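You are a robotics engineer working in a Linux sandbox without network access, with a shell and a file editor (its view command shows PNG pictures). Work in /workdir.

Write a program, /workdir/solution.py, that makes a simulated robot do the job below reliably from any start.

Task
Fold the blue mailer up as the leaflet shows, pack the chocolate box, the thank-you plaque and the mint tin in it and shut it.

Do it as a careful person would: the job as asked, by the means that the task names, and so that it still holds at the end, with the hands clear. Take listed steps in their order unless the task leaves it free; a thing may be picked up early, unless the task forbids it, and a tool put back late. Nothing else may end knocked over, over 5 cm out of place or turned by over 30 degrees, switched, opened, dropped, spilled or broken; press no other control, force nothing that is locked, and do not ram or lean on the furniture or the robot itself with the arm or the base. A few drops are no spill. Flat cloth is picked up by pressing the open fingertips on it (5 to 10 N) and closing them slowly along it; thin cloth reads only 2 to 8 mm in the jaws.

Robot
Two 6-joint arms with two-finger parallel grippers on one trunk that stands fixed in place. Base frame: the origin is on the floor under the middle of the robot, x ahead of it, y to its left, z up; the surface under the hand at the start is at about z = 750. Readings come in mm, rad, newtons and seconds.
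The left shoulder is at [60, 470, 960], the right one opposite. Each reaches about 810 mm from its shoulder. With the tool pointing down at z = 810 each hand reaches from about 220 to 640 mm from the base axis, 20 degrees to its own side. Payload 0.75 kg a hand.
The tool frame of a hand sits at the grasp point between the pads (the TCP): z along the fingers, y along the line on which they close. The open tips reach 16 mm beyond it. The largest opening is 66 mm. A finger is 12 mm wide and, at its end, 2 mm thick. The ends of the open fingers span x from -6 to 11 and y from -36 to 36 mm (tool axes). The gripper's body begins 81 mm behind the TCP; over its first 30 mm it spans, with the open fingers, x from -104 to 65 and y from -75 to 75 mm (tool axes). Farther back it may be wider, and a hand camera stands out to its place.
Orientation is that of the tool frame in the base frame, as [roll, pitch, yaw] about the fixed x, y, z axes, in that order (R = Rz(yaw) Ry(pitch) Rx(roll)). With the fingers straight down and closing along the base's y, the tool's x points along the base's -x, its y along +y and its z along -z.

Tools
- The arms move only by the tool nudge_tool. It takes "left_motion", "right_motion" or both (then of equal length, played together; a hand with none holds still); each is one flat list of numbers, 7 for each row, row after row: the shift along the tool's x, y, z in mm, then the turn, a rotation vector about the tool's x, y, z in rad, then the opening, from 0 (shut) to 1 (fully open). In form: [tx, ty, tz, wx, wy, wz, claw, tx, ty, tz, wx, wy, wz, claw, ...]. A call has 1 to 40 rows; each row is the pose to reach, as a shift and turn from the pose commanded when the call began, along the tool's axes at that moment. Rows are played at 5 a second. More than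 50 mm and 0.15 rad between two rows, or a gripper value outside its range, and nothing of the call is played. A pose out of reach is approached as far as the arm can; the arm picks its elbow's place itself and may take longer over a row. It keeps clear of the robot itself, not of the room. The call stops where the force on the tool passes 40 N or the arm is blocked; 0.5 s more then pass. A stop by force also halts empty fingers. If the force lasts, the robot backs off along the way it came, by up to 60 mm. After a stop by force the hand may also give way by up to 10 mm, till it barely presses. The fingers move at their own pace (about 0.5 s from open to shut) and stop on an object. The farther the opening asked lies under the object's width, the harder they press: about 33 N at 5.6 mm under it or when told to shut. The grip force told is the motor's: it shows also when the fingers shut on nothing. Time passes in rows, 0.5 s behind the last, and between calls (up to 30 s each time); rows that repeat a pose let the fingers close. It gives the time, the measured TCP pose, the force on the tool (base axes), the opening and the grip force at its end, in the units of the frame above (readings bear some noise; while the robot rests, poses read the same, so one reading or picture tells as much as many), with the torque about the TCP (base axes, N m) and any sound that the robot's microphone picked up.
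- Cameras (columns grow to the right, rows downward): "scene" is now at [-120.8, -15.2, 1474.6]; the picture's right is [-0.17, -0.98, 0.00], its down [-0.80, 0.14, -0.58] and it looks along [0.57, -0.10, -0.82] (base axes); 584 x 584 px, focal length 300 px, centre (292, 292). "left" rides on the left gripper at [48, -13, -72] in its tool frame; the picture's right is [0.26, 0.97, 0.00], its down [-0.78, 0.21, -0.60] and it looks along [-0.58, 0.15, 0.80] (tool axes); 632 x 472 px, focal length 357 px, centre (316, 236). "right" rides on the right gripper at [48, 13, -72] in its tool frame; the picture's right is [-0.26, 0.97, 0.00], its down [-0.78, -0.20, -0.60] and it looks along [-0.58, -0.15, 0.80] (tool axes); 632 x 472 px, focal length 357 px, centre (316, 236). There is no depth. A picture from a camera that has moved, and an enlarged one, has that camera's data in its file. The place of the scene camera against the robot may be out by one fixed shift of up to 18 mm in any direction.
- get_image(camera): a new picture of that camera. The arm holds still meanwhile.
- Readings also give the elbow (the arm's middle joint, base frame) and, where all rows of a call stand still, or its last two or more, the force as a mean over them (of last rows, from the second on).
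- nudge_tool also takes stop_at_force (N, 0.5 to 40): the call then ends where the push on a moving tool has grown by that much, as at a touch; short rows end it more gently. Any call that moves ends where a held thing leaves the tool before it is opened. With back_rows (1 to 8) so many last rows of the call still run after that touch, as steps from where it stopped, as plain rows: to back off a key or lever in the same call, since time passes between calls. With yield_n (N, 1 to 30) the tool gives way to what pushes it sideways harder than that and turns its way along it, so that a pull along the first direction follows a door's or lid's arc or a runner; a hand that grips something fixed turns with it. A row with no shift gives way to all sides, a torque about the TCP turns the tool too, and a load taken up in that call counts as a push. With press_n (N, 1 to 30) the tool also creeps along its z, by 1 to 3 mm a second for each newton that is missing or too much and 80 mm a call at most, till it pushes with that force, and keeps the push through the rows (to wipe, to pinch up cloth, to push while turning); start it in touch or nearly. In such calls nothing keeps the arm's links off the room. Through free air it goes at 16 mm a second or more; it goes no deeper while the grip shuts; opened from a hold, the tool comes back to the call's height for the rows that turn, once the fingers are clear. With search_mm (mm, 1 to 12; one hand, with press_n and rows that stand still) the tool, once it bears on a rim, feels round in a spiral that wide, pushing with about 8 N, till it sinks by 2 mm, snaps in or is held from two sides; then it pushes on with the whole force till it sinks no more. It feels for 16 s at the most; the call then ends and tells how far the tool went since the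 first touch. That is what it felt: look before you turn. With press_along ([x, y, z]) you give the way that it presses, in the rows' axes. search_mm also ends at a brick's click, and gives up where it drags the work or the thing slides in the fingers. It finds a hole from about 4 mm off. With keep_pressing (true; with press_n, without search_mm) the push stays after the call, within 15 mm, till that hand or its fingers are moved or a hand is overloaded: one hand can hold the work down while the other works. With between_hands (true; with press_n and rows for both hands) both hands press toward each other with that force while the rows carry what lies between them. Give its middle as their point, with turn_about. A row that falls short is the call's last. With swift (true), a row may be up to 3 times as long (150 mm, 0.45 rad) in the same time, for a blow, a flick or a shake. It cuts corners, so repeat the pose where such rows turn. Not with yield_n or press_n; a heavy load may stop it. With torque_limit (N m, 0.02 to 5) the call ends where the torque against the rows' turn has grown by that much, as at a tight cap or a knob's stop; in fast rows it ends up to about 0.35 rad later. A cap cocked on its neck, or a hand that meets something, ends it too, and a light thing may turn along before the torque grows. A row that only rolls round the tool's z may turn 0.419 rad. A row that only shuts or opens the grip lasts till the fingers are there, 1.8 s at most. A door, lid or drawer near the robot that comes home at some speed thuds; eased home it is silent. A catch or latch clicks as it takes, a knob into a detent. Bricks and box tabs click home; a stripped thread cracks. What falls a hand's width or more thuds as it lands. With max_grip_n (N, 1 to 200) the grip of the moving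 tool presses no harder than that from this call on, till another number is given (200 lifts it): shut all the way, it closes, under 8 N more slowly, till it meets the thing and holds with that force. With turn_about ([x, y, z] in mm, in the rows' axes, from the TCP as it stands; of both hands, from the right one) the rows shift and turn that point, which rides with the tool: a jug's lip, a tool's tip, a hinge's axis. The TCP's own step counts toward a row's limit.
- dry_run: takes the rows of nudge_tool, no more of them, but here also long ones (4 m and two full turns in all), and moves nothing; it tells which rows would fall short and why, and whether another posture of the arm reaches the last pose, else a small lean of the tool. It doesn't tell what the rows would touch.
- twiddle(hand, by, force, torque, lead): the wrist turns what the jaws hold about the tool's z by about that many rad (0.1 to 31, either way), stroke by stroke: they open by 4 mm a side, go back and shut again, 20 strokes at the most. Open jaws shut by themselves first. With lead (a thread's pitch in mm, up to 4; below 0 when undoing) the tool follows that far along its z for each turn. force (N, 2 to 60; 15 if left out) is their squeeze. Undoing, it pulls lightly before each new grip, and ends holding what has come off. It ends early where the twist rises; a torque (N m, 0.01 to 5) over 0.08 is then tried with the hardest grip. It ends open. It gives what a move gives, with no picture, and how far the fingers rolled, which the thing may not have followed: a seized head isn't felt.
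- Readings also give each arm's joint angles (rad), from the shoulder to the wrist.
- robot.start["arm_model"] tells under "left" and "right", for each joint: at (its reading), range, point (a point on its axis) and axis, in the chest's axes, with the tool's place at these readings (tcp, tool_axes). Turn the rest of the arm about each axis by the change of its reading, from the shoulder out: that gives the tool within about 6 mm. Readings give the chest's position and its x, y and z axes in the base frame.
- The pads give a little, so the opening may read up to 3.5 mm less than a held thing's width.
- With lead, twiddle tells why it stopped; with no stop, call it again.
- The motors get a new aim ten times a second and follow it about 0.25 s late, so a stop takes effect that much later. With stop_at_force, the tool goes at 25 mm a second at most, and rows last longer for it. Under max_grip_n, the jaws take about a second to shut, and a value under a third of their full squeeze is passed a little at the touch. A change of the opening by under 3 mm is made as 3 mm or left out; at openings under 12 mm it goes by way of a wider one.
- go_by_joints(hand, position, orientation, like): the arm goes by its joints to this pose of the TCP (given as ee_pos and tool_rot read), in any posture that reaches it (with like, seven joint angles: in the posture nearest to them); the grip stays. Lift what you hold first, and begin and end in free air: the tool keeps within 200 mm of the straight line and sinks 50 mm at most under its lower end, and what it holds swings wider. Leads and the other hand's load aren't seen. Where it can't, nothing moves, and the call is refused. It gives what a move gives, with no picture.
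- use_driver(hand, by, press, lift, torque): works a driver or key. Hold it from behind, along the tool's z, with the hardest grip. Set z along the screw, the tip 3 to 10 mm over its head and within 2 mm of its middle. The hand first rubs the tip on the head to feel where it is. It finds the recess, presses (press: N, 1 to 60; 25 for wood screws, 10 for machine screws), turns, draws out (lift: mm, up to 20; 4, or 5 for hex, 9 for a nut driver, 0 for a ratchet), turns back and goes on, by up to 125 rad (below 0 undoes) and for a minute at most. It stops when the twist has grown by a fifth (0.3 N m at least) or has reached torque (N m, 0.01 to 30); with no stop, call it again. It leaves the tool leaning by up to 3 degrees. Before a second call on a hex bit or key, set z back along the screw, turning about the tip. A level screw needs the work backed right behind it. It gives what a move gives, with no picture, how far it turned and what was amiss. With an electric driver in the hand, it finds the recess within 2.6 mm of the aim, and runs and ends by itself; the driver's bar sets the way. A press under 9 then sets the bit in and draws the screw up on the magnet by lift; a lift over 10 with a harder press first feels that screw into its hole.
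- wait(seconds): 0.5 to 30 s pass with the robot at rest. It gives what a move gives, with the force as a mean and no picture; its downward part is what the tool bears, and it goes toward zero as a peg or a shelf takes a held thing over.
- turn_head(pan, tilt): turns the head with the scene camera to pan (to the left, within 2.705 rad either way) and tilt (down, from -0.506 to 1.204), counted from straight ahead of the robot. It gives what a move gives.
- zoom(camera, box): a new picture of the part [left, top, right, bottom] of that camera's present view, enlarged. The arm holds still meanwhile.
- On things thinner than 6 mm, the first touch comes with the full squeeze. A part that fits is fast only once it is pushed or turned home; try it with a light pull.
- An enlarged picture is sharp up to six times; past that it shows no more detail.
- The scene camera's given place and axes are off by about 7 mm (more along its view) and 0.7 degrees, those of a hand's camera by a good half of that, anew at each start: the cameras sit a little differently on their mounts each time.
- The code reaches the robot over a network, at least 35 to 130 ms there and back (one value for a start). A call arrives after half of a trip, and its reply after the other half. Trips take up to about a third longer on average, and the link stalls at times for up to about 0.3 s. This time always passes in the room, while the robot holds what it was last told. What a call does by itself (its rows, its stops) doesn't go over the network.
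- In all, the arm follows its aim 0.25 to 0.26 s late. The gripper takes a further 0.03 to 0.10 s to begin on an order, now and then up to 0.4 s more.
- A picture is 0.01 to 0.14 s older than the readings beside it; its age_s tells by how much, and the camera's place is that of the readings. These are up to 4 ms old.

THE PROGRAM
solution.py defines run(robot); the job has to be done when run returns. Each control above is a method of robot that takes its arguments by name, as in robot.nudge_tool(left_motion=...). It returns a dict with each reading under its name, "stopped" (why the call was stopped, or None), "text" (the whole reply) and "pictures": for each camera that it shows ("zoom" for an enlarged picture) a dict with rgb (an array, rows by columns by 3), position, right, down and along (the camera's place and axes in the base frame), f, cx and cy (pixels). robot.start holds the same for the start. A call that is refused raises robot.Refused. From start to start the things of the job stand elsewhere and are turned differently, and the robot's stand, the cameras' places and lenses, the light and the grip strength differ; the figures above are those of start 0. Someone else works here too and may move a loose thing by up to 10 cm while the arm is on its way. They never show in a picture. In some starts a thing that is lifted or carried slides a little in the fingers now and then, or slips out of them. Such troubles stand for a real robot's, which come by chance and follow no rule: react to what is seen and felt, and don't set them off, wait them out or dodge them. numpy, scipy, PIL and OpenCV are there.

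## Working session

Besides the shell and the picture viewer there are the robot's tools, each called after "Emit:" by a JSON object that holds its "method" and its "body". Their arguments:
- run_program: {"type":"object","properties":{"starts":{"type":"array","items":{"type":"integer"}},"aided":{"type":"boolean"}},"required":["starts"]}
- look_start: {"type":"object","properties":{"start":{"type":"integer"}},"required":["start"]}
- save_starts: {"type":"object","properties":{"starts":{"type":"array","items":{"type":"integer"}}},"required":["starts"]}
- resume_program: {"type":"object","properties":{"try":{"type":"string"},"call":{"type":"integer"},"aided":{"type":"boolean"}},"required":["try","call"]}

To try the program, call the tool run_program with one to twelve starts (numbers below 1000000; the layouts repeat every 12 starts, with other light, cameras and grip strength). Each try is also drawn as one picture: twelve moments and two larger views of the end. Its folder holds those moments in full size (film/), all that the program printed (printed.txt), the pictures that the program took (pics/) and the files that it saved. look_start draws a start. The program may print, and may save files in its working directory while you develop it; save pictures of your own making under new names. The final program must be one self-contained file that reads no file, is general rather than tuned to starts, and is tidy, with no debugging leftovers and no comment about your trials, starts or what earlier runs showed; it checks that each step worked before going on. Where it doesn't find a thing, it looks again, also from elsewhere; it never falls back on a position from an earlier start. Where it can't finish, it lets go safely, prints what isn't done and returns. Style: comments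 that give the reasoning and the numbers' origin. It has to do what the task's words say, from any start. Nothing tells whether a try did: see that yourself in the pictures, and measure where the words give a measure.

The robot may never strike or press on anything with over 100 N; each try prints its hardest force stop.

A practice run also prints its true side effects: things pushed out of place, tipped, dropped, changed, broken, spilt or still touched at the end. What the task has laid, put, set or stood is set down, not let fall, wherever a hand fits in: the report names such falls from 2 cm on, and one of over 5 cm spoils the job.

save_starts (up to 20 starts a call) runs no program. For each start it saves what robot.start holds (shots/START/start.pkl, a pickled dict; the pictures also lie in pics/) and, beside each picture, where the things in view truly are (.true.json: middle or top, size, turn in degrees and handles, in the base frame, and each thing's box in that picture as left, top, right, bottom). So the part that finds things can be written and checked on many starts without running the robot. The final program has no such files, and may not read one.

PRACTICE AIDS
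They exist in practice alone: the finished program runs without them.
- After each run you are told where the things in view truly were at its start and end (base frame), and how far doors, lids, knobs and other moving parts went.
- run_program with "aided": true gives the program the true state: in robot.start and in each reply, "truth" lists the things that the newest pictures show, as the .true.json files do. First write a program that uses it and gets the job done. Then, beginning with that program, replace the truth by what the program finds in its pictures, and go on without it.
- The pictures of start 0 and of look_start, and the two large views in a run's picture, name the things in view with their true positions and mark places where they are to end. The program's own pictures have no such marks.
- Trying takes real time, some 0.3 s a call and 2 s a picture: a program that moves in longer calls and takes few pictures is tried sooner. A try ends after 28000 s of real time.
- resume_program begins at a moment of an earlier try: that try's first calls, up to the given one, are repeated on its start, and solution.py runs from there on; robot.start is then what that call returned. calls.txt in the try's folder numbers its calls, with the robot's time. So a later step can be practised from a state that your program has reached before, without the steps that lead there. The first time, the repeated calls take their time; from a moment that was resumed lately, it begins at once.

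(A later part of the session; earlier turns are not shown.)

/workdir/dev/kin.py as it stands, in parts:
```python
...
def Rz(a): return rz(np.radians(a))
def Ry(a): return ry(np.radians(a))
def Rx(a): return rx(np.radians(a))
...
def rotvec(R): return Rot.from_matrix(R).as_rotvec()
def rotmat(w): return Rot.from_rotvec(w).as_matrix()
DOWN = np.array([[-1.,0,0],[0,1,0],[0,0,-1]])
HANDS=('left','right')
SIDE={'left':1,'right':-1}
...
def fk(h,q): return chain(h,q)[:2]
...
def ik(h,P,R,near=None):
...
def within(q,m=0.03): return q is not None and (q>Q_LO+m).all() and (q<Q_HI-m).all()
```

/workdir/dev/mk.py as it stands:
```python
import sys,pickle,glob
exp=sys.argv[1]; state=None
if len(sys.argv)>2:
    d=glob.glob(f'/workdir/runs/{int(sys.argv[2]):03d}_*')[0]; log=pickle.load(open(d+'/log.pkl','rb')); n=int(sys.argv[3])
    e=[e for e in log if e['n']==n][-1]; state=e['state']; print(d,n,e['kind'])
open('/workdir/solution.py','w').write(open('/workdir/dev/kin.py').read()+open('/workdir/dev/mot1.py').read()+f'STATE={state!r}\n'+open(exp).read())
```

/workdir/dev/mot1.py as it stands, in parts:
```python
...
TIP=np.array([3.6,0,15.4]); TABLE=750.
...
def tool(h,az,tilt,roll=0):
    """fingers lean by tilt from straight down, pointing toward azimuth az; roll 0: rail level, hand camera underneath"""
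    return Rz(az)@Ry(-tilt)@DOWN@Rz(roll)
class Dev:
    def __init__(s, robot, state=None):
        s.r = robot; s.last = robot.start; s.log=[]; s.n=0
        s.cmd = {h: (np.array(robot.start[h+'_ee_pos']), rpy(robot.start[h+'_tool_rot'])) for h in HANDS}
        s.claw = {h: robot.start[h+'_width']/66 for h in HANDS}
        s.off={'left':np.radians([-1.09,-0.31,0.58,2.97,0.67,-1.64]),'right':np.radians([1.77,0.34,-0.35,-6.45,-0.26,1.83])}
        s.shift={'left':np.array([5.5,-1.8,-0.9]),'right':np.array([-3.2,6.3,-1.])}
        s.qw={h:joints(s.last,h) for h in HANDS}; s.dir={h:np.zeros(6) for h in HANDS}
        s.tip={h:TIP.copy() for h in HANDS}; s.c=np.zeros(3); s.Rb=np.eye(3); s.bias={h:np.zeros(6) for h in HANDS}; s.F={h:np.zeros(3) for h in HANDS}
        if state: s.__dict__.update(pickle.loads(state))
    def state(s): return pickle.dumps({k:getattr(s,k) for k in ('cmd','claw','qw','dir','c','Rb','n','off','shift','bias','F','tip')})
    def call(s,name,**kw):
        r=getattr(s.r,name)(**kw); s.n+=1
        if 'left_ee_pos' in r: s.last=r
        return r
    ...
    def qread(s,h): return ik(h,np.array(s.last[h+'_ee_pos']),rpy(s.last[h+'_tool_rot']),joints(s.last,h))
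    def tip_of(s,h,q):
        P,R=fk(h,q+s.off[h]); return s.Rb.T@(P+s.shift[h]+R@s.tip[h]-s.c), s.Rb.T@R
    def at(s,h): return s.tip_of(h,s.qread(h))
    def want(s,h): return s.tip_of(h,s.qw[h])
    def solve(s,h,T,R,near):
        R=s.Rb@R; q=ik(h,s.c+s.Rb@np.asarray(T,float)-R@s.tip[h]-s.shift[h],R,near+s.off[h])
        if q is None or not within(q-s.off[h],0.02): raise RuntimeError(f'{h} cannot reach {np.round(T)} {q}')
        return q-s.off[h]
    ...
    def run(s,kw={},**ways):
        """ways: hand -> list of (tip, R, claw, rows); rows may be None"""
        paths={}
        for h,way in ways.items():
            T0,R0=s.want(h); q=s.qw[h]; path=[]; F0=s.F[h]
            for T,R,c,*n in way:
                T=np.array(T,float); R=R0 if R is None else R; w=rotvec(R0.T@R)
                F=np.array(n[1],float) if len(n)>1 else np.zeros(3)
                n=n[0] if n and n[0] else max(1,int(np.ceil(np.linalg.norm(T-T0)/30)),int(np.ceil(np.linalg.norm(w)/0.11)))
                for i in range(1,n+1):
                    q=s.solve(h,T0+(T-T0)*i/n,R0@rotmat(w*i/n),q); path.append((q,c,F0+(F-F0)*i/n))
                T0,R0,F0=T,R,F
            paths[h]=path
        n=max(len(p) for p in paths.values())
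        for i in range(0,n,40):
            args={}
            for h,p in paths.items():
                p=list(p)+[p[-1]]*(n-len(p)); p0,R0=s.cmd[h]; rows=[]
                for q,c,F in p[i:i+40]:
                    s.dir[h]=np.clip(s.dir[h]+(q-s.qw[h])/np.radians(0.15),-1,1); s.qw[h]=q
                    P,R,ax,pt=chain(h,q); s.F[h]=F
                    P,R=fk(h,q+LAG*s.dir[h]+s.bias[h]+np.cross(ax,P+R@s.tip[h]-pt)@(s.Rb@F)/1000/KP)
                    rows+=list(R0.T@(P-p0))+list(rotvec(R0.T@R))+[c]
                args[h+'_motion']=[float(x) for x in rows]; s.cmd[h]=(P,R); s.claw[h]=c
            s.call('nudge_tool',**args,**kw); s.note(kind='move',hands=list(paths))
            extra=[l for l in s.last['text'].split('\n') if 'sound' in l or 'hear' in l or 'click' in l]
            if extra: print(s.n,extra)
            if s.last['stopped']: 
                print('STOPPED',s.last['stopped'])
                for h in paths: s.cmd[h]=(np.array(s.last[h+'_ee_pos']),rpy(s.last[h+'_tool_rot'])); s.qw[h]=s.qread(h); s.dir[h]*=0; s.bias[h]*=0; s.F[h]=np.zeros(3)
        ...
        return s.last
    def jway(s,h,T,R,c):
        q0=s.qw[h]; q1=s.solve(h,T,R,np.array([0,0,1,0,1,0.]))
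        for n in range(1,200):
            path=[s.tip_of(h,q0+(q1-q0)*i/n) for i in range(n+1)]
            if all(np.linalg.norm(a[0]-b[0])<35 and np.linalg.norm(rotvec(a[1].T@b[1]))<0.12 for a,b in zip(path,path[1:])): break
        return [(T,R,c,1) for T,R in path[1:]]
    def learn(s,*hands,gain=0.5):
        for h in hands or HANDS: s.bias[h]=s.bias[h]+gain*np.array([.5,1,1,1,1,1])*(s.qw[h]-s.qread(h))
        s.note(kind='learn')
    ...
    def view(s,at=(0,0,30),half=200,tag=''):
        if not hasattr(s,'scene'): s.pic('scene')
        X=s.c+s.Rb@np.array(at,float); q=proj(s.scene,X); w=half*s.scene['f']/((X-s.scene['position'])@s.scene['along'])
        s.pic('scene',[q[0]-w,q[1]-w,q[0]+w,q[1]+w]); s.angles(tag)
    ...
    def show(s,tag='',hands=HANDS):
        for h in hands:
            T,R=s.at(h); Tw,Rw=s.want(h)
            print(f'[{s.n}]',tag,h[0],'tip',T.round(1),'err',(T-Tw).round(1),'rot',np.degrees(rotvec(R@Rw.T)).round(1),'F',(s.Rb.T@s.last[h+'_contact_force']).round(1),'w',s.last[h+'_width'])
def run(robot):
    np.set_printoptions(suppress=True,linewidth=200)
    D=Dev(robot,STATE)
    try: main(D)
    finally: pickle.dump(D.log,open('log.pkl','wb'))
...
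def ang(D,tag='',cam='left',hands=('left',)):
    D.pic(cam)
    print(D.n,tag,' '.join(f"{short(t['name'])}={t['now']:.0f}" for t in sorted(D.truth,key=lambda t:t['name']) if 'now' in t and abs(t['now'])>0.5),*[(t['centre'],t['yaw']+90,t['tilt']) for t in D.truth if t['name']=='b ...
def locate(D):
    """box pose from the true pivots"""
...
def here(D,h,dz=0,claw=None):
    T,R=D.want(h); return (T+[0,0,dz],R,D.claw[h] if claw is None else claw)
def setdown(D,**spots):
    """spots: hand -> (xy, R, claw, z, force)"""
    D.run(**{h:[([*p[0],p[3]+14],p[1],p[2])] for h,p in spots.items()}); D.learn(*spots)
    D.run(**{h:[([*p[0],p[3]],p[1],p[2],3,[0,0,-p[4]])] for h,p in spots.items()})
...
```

View /tmp/m.png

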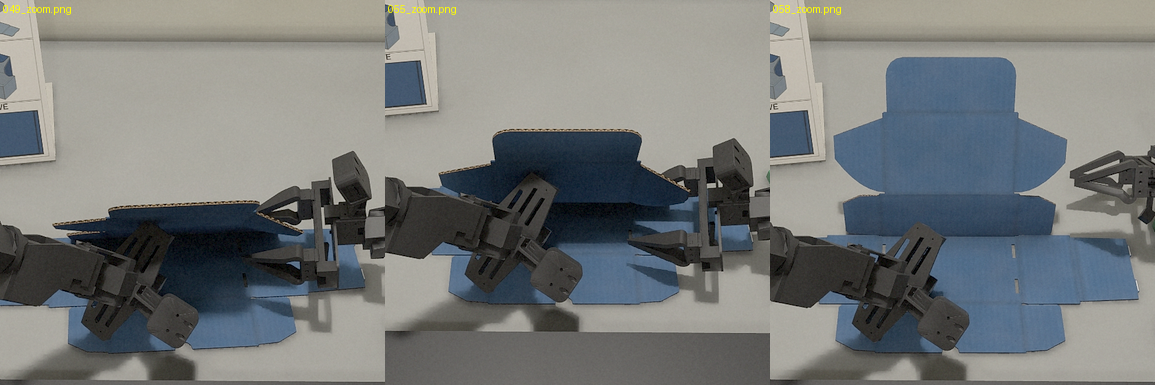

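```bash
cd /workdir; python3 - <<'E'
s=open('dev/mot1.py').read()
s=s.replace("s.tip={h:TIP.copy() for h in HANDS};","s.tip={h:TIP.copy() for h in HANDS}; s.fing={h:0 for h in HANDS};")
s=s.replace("'F','tip')}","'F','fing')}")
s=s.replace("""    def tip_of(s,h,q):
        P,R=fk(h,q+s.off[h]); return s.Rb.T@(P+s.shift[h]+R@s.tip[h]-s.c)""","""    def toff(s,h,c=None): return TIP+[0,s.fing[h]*33*(s.claw[h] if c is None else c),0]
    def tip_of(s,h,q,c=None):
        P,R=fk(h,q+s.off[h]); return s.Rb.T@(P+s.shift[h]+R@s.toff(h,c)-s.c)""")
s=s.replace("def solve(s,h,T,R,near):","def solve(s,h,T,R,near,c=None):").replace("-R@s.tip[h]-s.shift[h]","-R@s.toff(h,c)-s.shift[h]")
s=s.replace("path=[]; F0=s.F[h]","path=[]; F0=s.F[h]; c0=s.claw[h]")
s=s.replace("q=s.solve(h,T0+(T-T0)*i/n,R0@rotmat(w*i/n),q); path.append((q,c,F0+(F-F0)*i/n))","ci=c0+(c-c0)*i/n; q=s.solve(h,T0+(T-T0)*i/n,R0@rotmat(w*i/n),q,ci); path.append((q,ci,F0+(F-F0)*i/n))")
s=s.replace("T0,R0,F0=T,R,F","T0,R0,F0,c0=T,R,F,c")
s=s.replace("""            for T,R,c,*n in way:
""","""            for T,R,c,*n in way:
                if len(T)==6:
                    q=T; path.append((q,c,np.zeros(3))); T0,R0=s.tip_of(h,q,c); F0=np.zeros(3); c0=c; continue
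""")
s=s.replace("P+R@s.tip[h]-pt","P+R@s.toff(h,c)-pt")
a=s.index("    def jway("); b=s.index("    def learn(")
s=s[:a]+'''    def jway(s,h,T,R,c,flip=False):
        q0=s.qw[h]; q1=s.solve(h,T,R,np.array([0,0,1,0,1,0.]),c) if flip is None else None
        if q1 is None:
            Rw=s.Rb@R; q1=ik(h,s.c+s.Rb@np.asarray(T,float)-Rw@s.toff(h,c)-s.shift[h],Rw)
            if flip: q1=q1+[0,0,0,np.pi,-2*q1[4],np.pi]
            q1=q1-s.off[h]; q1[[3,5]]=(q1[[3,5]]+np.pi)%(2*np.pi)-np.pi
            if not within(q1,0.02): raise RuntimeError(f'{h} jway {q1}')
        stops=[q0,q1]
        if q0[4]*q1[4]<0:
            m=q0+(q1-q0)*q0[4]/(q0[4]-q1[4]); e=np.array([0,0,0,0,0.2*np.sign(q0[4]),0]); stops=[q0,m+e,m-e,q1]
        out=[]
        for q0,q1 in zip(stops,stops[1:]):
            for n in range(1,200):
                qs=[q0+(q1-q0)*i/n for i in range(n+1)]; path=[fk(h,q) for q in qs]
                if np.abs(q1-q0).max()/n<0.2 and all(np.linalg.norm(a[0]-b[0])<35 and np.linalg.norm(rotvec(a[1].T@b[1]))<0.135 for a,b in zip(path,path[1:])): break
            out+=[(q,None,c) for q in qs[1:]]
        return out
'''+s[b:]
open('dev/mot1.py','w').write(s)
E
cat > /tmp/e.py <<'E'
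def main(D):
    D.fing={'left':0,'right':-1}
    h='right'; V=62
    RH=tool('left',-90,36,-90); HP=[22,118]
    D.run(left=[here(D,'left',50),([-50,120,70],None,0)],right=[([100,-230,130],None,1)])
    D.fing[h]=1; RF=lambda lean,t=12:Rx(lean)@tool(h,0,t,-90)
    D.run(left=D.jway('left',[*HP,45],RH,0),right=D.jway(h,[-120,-130,90],RF(8),1)); D.qs()
    D.run(right=[([-138,V,40],RF(8),1)]); D.learn()
    setdown(D,left=(HP,RH,0,3,13),right=((-138,V),RF(8),1,0.6,1)); D.show(); D.qs()
    def arc(a,r,Fr=0,Ft=0,n=1,lean=8,c=1,off=0.4):
        a=np.radians(a); e=np.array([-np.cos(a),0,np.sin(a)]); t=np.array([np.sin(a),0,np.cos(a)])
        return (np.array([-56.5,V,1.4])+r*e-off*t,RF(lean),c,n,-Fr*e+Ft*t)
    Ft=lambda a,r:0.26*np.radians(min(a,0.45*a+6))/r*1000
    D.run(right=[arc(0,74,6,-1,4)]); D.show('poke',[h])
    D.run(right=[arc(a,74,6,1+Ft(a,74)) for a in (3,6,9,12,16,20,25,30,35,40,45,50,55,60)]); D.call('wait',seconds=2); ang(D,'up',h,[h])
    D.run(right=[arc(58,90,n=2)]); ang(D,'free',h,[h])
    D.run(right=[arc(12,84,n=3),arc(12,60,n=2)]+[arc(a,60,0,Ft(a,60),2 if a<50 else 1,lean=np.interp(a,[30,100],[8,25]),c=np.interp(a,[90,130],[1,0.4]),off=1.4) for a in range(20,131,10)]); D.show(); D.view([-20,30,50],200)
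    D.run(right=[arc(a,60,0,Ft(a,60),1,25,0.4,1.4) for a in (136,142,148)]); D.call('wait',seconds=7); D.show(); D.view([-20,30,50],200)
    D.run(right=[arc(a,60,0,max(0,(a-88)/13),1,25,0.4,1.4) for a in range(140,59,-10)]+[([-95,V,110],RF(25),0.4),([-95,-150,110],RF(25),0.4)]); locate(D)
    D.run(left=[here(D,'left',70)]); D.view([0,0,50],250)
    D.run(left=D.jway('left',[0,190,110],tool('left',-80,75),1,flip=True)); D.show(); D.qs()
E
python3 dev/mk.py /tmp/e.py 20 46
```

```text
/workdir/runs/020_start2 46 locate
```

Emit:
{"method": "resume_program", "body": {"try": "runs/020_start2", "call": 46, "aided": true}}

```text
start 2: the program ran to its end; ended at 108 s after 22 calls; force stops 0; side effects: none; picture: runs/021_start2/film.png
truly, at the start (base frame, mm): blue mailer middle [346.0, -65.0, 751.0], turned -74.0 degrees; chocolate box middle [434.0, 375.0, 758.0], turned -63.0 degrees; blue mailer inside top [350.0, -64.0, 753.0], turned -74.0 degrees; thank-you plaque middle [287.0, -351.0, 758.0], turned -83.0 degrees; mint tin middle [449.0, -361.0, 758.0], turned -79.0 degrees; blue mailer left outer wall middle [309.0, 66.0, 751.0], turned to -0.0 degrees (shut 90.0, open 0.0); blue mailer left back ear middle [402.0, 76.0, 751.0], turned to 0.0 degrees (shut 90.0, open 0.0); blue mailer right inner wall middle [405.0, -274.0, 751.0], turned to 0.0 degrees (shut 90.0, open 0.0); blue mailer left wall top middle [297.0, 105.0, 751.0], turned to 0.0 degrees (shut 90.0, open 0.0); blue mailer back wall middle [436.0, -39.0, 751.0], turned to -0.0 degrees (shut 90.0, open 0.0); blue mailer right wall top middle [394.0, -235.0, 751.0], turned to 0.0 degrees (shut 90.0, open 0.0); blue mailer left inner wall middle [286.0, 144.0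, 751.0], turned to 0.0 degrees (shut 90.0, open 0.0); blue mailer left front ear middle [224.0, 25.0, 751.0], turned to -0.0 degrees (shut 90.0, open 0.0); blue mailer left lid wing middle [493.0, 96.0, 751.0], turned to 0.0 degrees (shut 90.0, open 0.0); blue mailer front wall middle [256.0, -91.0, 751.0], turned to -0.0 degrees (shut 90.0, open 0.0); blue mailer right outer wall middle [383.0, -196.0, 751.0], turned to -0.0 degrees (shut 90.0, open 0.0)
truly, at the end (base frame, mm): blue mailer middle [407.0, -21.0, 751.0], turned -84.0 degrees; chocolate box middle [434.0, 375.0, 758.0], turned -63.0 degrees; blue mailer inside top [411.0, -21.0, 753.0], turned -84.0 degrees; thank-you plaque middle [287.0, -351.0, 758.0], turned -83.0 degrees; mint tin middle [449.0, -361.0, 758.0], turned -79.0 degrees; blue mailer left inner wall middle [385.0, 195.0, 752.0], turned to -0.0 degrees (shut 90.0, open 0.0); blue mailer left wall top middle [389.0, 155.0, 752.0], turned to 0.5 degrees (shut 90.0, open 0.0); blue mailer left outer wall middle [393.0, 114.0, 752.0], turned to 0.0 degrees (shut 90.0, open 0.0); blue mailer right front ear middle [328.0, -151.0, 752.0], turned to 0.1 degrees (shut 90.0, open 0.0); blue mailer left back ear middle [463.0, 105.0, 786.0], turned to -5.3 degrees (shut 90.0, open 0.0); blue mailer left lid wing middle [501.0, 104.0, 869.0], turned to 0.6 degrees (shut 90.0, open 0.0); blue mailer left front ear middle [303.0, 89.0, 752.0], turned to 0.1 degrees (shut 90.0, open 0.0); blue mailer right outer wall middle [422.0, -157.0, 752.0], turned to 0.1 degrees (shut 90.0, open 0.0); blue mailer right wall top middle [426.0, -197.0, 752.0], turned to 0.2 degrees (shut 90.0, open 0.0); blue mailer right inner wall middle [430.0, -237.0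, 752.0], turned to -0.1 degrees (shut 90.0, open 0.0); blue mailer front wall middle [314.0, -31.0, 752.0], turned to 0.1 degrees (shut 90.0, open 0.0)
truly, parts that move: blue mailer left outer wall turns from 90 (shut) to 0 (open) degrees: -0 at the start, -0 to 0.3 on the way, 0 at the end; blue mailer left back ear turns from 90 (shut) to 0 (open) degrees: 0 at the start, -17 to 0.1 on the way, -5.3 at the end; blue mailer right inner wall turns from 90 (shut) to 0 (open) degrees: 0 at the start, -0.1 to 0 on the way, -0.1 at the end; blue mailer left wall top turns from 90 (shut) to 0 (open) degrees: 0 at the start, 0 to 0.5 on the way, 0.5 at the end; blue mailer back wall turns from 90 (shut) to 0 (open) degrees: -0 at the start, -0.1 to 142.9 on the way, 74.7 at the end; blue mailer right wall top turns from 90 (shut) to 0 (open) degrees: 0 at the start, 0 to 0.4 on the way, 0.2 at the end; blue mailer left inner wall turns from 90 (shut) to 0 (open) degrees: 0 at the start, 0 to 0 on the way, -0 at the end; blue mailer left front ear turns from 90 (shut) to 0 (open) degrees: -0 at the start, -0 to 0.1 on the way, 0.1 at the end
left [0.613, 0.572, 0.0, 1.773, 1.021, 0.607, -0.159] bias [-0.09 -0.07  0.02 -0.15 -0.11  0.18]
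right [0.923, 0.159, 0.0, 2.096, -0.04, 0.667, -0.539] bias [ 0.11 -0.54  0.39  0.32 -0.24 -0.39]
[51]  l tip [ 20.8 120.7   3. ] err [-1.2  2.7  0. ] rot [ 1.2 -1.2 -1.9] F [-10.8   8.5  25.2] w 0.0
[51]  r tip [-138.    61.4    1.5] err [ 0.  -0.6  0.9] rot [-0.2 -0.3  0.5] F [-1.3 -1.  10.1] w 66.0
left [0.613, 0.668, 0.0, 1.766, 1.089, 0.553, -0.295] bias [-0.04  0.03  0.02  0.24 -0.35  0.17]
right [1.182, 0.77, 0.0, 1.382, -0.099, 0.803, -0.26] bias [ 0.01 -0.6   0.23  0.83 -0.47 -0.36]
[52] poke r tip [-126.    60.3    1.5] err [ 4.5 -1.7  0.5] rot [-0.7 -1.7  1.6] F [-12.3  -7.6   7.7] w 66.0
55 up bw=75 lbe=-5 lid=-19 ([409.0, -22.0, 752.0], 6.0, 0) [-55.1  41.2  58.9]
57 free bw=75 lbe=-5 lid=-19 ([409.0, -22.0, 752.0], 6.0, 0) [-106.1   59.7   70.3]
[58]  l tip [ 32.4 124.4   2.9] err [10.4  6.4 -0.1] rot [ 1.2 -2.  -0.8] F [-1.8  3.  18.7] w 0.0
[58]  r tip [ 1.8 47.  45.7] err [ 20.8 -15.   -2.6] rot [-0.5 -1.3 -1.3] F [-5.7 -7.   2.4] w 26.7
[60]  box [409.0, -22.0, 752.0] 6.0 tilt 0 bw=75 fw=0 lbe=-5 lfe=0 liw=-0 lwing=0 low=-0 lwt=0 lid=-19 rbe=-1 rfe=0 row=-0
[62]  l tip [ 32.3 124.2   2.9] err [10.3  6.2 -0.1] rot [ 1.1 -2.1 -0.8] F [-1.6  3.6 18.5] w 0.0
[62]  r tip [10.7 49.4 28.5] err [ 17.1 -12.6  -5.9] rot [-1.  -1.1 -1.1] F [-4.6 -4.7  1.6] w 26.7
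[63]  box [409.0, -22.0, 752.0] 6.0 tilt 0 bw=75 fw=0 lbe=-5 lfe=0 liw=-0 lwing=0 low=-0 lwt=0 lid=-19 rbe=-1 rfe=0 row=-0
65 box [409. -22.] 5.8 bw=75 lbe=-5
[67]  box [407.0, -21.0, 751.0] 6.0 tilt 0 bw=75 lbe=-5 lfe=0 liw=-0 lwing=1 low=0 lwt=0 lid=-19 rfe=0 row=0 rwt=0
[68]  l tip [ -3.6 186.5 110.8] err [-3.6 -3.5  0.8] rot [-0.5  0.2 -0.5] F [ 4.5 -2.9 -6.2] w 66.0
[68]  r tip [-132.1 -142.5  110.3] err [0.4 0.1 0.3] rot [ 0.3 -0.7 -0.3] F [ 4.5  3.  -1.3] w 26.7
left [0.356, 0.466, 0.0, 2.334, -0.981, -1.136, 0.276] bias [-0.04  0.03  0.02  0.24 -0.35  0.17]
right [0.745, 0.005, 0.0, 2.313, 0.522, 0.387, -1.133] bias [ 0.01 -0.6   0.23  0.83 -0.47 -0.36]
```

```bash
cd /workdir; cat > dev/col.py <<'E'
exec(open('/workdir/dev/kin.py').read())
from scipy.spatial import ConvexHull, cKDTree
from matplotlib.path import Path
np.set_printoptions(suppress=True,linewidth=200)
TIP=np.array([3.6,0,15.4])
def tool(h,az,tilt,roll=0): return Rz(az)@Ry(-tilt)@DOWN@Rz(roll)
def surf(V,step=4):
    V=np.array(V,float); out=[]
    for a,b,c in V[ConvexHull(V).simplices]:
        n=int(max(np.linalg.norm(a-b),np.linalg.norm(a-c),np.linalg.norm(b-c))/step)+1
        i,j=np.meshgrid(range(n+1),range(n+1)); k=i+j<=n
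        out.append(a+np.outer(i[k],b-a)/n+np.outer(j[k],c-a)/n)
    P=np.concatenate(out); return P[np.unique(np.round(P/(step*0.7)),axis=0,return_index=True)[1]]
def boxv(x,y,z): return [(a,b,c) for a in x for b in y for c in z]
FING=surf(boxv((-1.4,8.6),(0,2),(15.4,))+boxv((-21,21.5),(4,23.5),(-33,))+boxv((-27,27),(5.7,25.5),(-50,))+boxv((-19,19),(5,26),(-72,)),3)
FIX={'rail':surf(boxv((-19,19),(-75,75),(-72,-97))),'body':surf(boxv((-32,32),(-36,36),(-97,-215)),6),
 'bracket':np.r_[surf(boxv((-108,-65),(-22,22),(-135,-93))),surf(boxv((-65,-30),(-14,14),(-135,-105)))]}
CAM=surf(boxv((41,59),(-9,9),(-91,-73)))
def gripper(h,T,R,claw,fing=0):
    P=np.array(T,float)-R@(TIP+[0,fing*33*claw,0]); parts=dict(FIX,cam=CAM+[0,-13*SIDE[h],0])
    parts['f+']=FING+[0,33*claw,0]; parts['f-']=(FING+[0,33*claw,0])*[1,-1,1]
    return {k:v@R.T+P for k,v in parts.items()},P
def qof(h,T,R,claw,fing=0,c=(385,-20),flip=False):
    P=np.array(T,float)-R@(TIP+[0,fing*33*claw,0])+[c[0],c[1],750]; q=ik(h,P,R)
    if q is not None and flip: q=q+[0,0,0,np.pi,-2*q[4],np.pi]; q[[3,5]]=(q[[3,5]]+np.pi)%(2*np.pi)-np.pi
    return q
def fill(poly,step=3):
    poly=np.array(poly,float); lo,hi=poly.min(0),poly.max(0)
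    g=np.stack(np.meshgrid(np.arange(lo[0],hi[0],step),np.arange(lo[1],hi[1],step)),-1).reshape(-1,2); g=g[Path(poly).contains_points(g)]
    e=np.concatenate([np.linspace(a,b,int(np.linalg.norm(a-b)/step)+2) for a,b in zip(poly,np.roll(poly,-1,0))])
    g=np.r_[g,e]; return np.c_[g,g[:,0]*0]
rect=lambda u0,u1,v0,v1:[(u0,v0),(u1,v0),(u1,v1),(u0,v1)]
EAR=[(59.3,94.9),(59.3,146.5),(113.5,146.5),(127,121),(128.5,94.9)]
PAN={'fw':(None,(-56.5,0),(0,1),rect(-130.5,-56.5,-94.9,94.9)),'bw':(None,(56.5,0),(0,-1),rect(56.5,131.4,-94.9,94.9)),
 'lid':('bw',(131.4,0),(0,-1),rect(131.4,238.5,-87.2,87.2)),'tf':('lid',(238.5,0),(0,-1),[(238.5,82),(284,82),(300,75),(307,59),(307,-59),(300,-75),(284,-82),(238.5,-82)])}
for n,s in (('l',1),('r',-1)):
    m=lambda P,a=1:[(a*u,s*v) for u,v in P]
    PAN[n+'be']=('bw',(0,s*94.9),(s,0),m(EAR)); PAN[n+'fe']=('fw',(0,s*94.9),(s,0),m(EAR,-1))
    PAN[n+'wing']=('lid',(0,s*87.2),(s,0),m([(132,87.2),(134,100),(137.5,111),(146,124),(160,138),(178.5,152),(209.5,152),(231.5,87.2)]))
    PAN[n+'ow']=(None,(0,s*98.1),(s,0),m(rect(-57.5,57.5,98.1,173.3))); PAN[n+'wt']=(n+'ow',(0,s*173.3),(s,0),m(rect(-57.5,57.5,173.3,180.1)))
    PAN[n+'iw']=(n+'wt',(0,s*180.1),(s,0),m([(-53.5,180.1),(53.5,180.1),(50.7,251.5),(-50.7,251.5)]))
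PTS={k:fill(v[3]) for k,v in PAN.items()}
def frames(A):
    F={None:(np.eye(3),np.array([0,0,1.4]))}
    for k,(par,p,ax,_) in PAN.items():
        R0,t0=F[par]; Q=rotmat(np.radians(A.get(k,0))*np.array([*ax,0.])); p=np.array([*p,0.]); F[k]=(R0@Q,t0+R0@(p-Q@p))
    return F
def panels(A,only=None):
    F=frames(A); return {k:PTS[k]@F[k][0].T+F[k][1] for k in PAN if (k in only if only else abs((PTS[k]@F[k][0].T+F[k][1])[:,2]).max()>6)}
def dist(A,B,limit=25,skip=()):
    out=[]
    for b,Q in B.items():
        t=None
        for a,P in A.items():
            if (a,b) in skip or ((P.min(0)-Q.max(0)>limit)|(Q.min(0)-P.max(0)>limit)).any(): continue
            t=t or cKDTree(Q); d=t.query(P,distance_upper_bound=limit)[0].min()
            if d<limit: out.append((round(d,1),a,b))
    return sorted(out)
def room(G,c=(385,-20),limit=20):
    out=[]
    for k,P in G.items():
        if k[0]!='f' and P[:,2].min()<limit: out.append((round(P[:,2].min(),1),k,'table'))
        x=P[:,0]+c[0]-168; z=P[:,2]-83; d=np.where((x<0)&(z<0),np.maximum(x,z),np.hypot(np.maximum(x,0),np.maximum(z,0))).min()
        if d<limit: out.append((round(d,1),k,'deck'))
    return sorted(out)
def fmt(L): return ' '.join(f'{a}/{b}={d:.0f}' for d,a,b in L)
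E
python3 -c "import matplotlib" 2>&1; cat > /tmp/t.py <<'E'
exec(open('/workdir/dev/col.py').read())
import itertools
def push(a,V,r=60):
    lean=np.interp(a,[30,100],[8,25]); c=np.interp(a,[90,130],[1,0.4]); ar=np.radians(a)
    return gripper('right',[-56.5-r*np.cos(ar),V,1.4+r*np.sin(ar)],Rx(lean)@tool('right',0,12,-90),c,1)[0]
sweep={'sw':np.concatenate([np.concatenate(list(panels({'fw':a},['fw','lfe']).values())) for a in range(60,151,6)])}
back=panels({'bw':76,'lid':-19},['bw','lbe','lid','lwing'])
for V in (30,45):
  P=[push(a,V) for a in (70,90,110,130,148)]; PU={'pusher':np.concatenate([np.concatenate(list(p.values())) for p in P])}
  for u,v,az,tilt in itertools.product((34,),(70,85),(-90,-78),(20,30)):
    R=tool('left',az,tilt,-90); G,_=gripper('left',[u,v,3],R,0)
    print(V,(u,v,az,tilt),fmt(dist(G,sweep,15)),'|',fmt(dist(G,PU,30)),'|',fmt(dist(G,back,8)))
E
python3 /tmp/t.py
```

```text
Traceback (most recent call last):
  File "<string>", line 1, in <module>
    import matplotlib
ModuleNotFoundError: No module named 'matplotlib'Traceback (most recent call last):
  File "/tmp/t.py", line 1, in <module>
    exec(open('/workdir/dev/col.py').read())
    ~~~~^^^^^^^^^^^^^^^^^^^^^^^^^^^^^^^^^^^^
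  File "<string>", line 3, in <module>
ModuleNotFoundError: No module named 'matplotlib'
```

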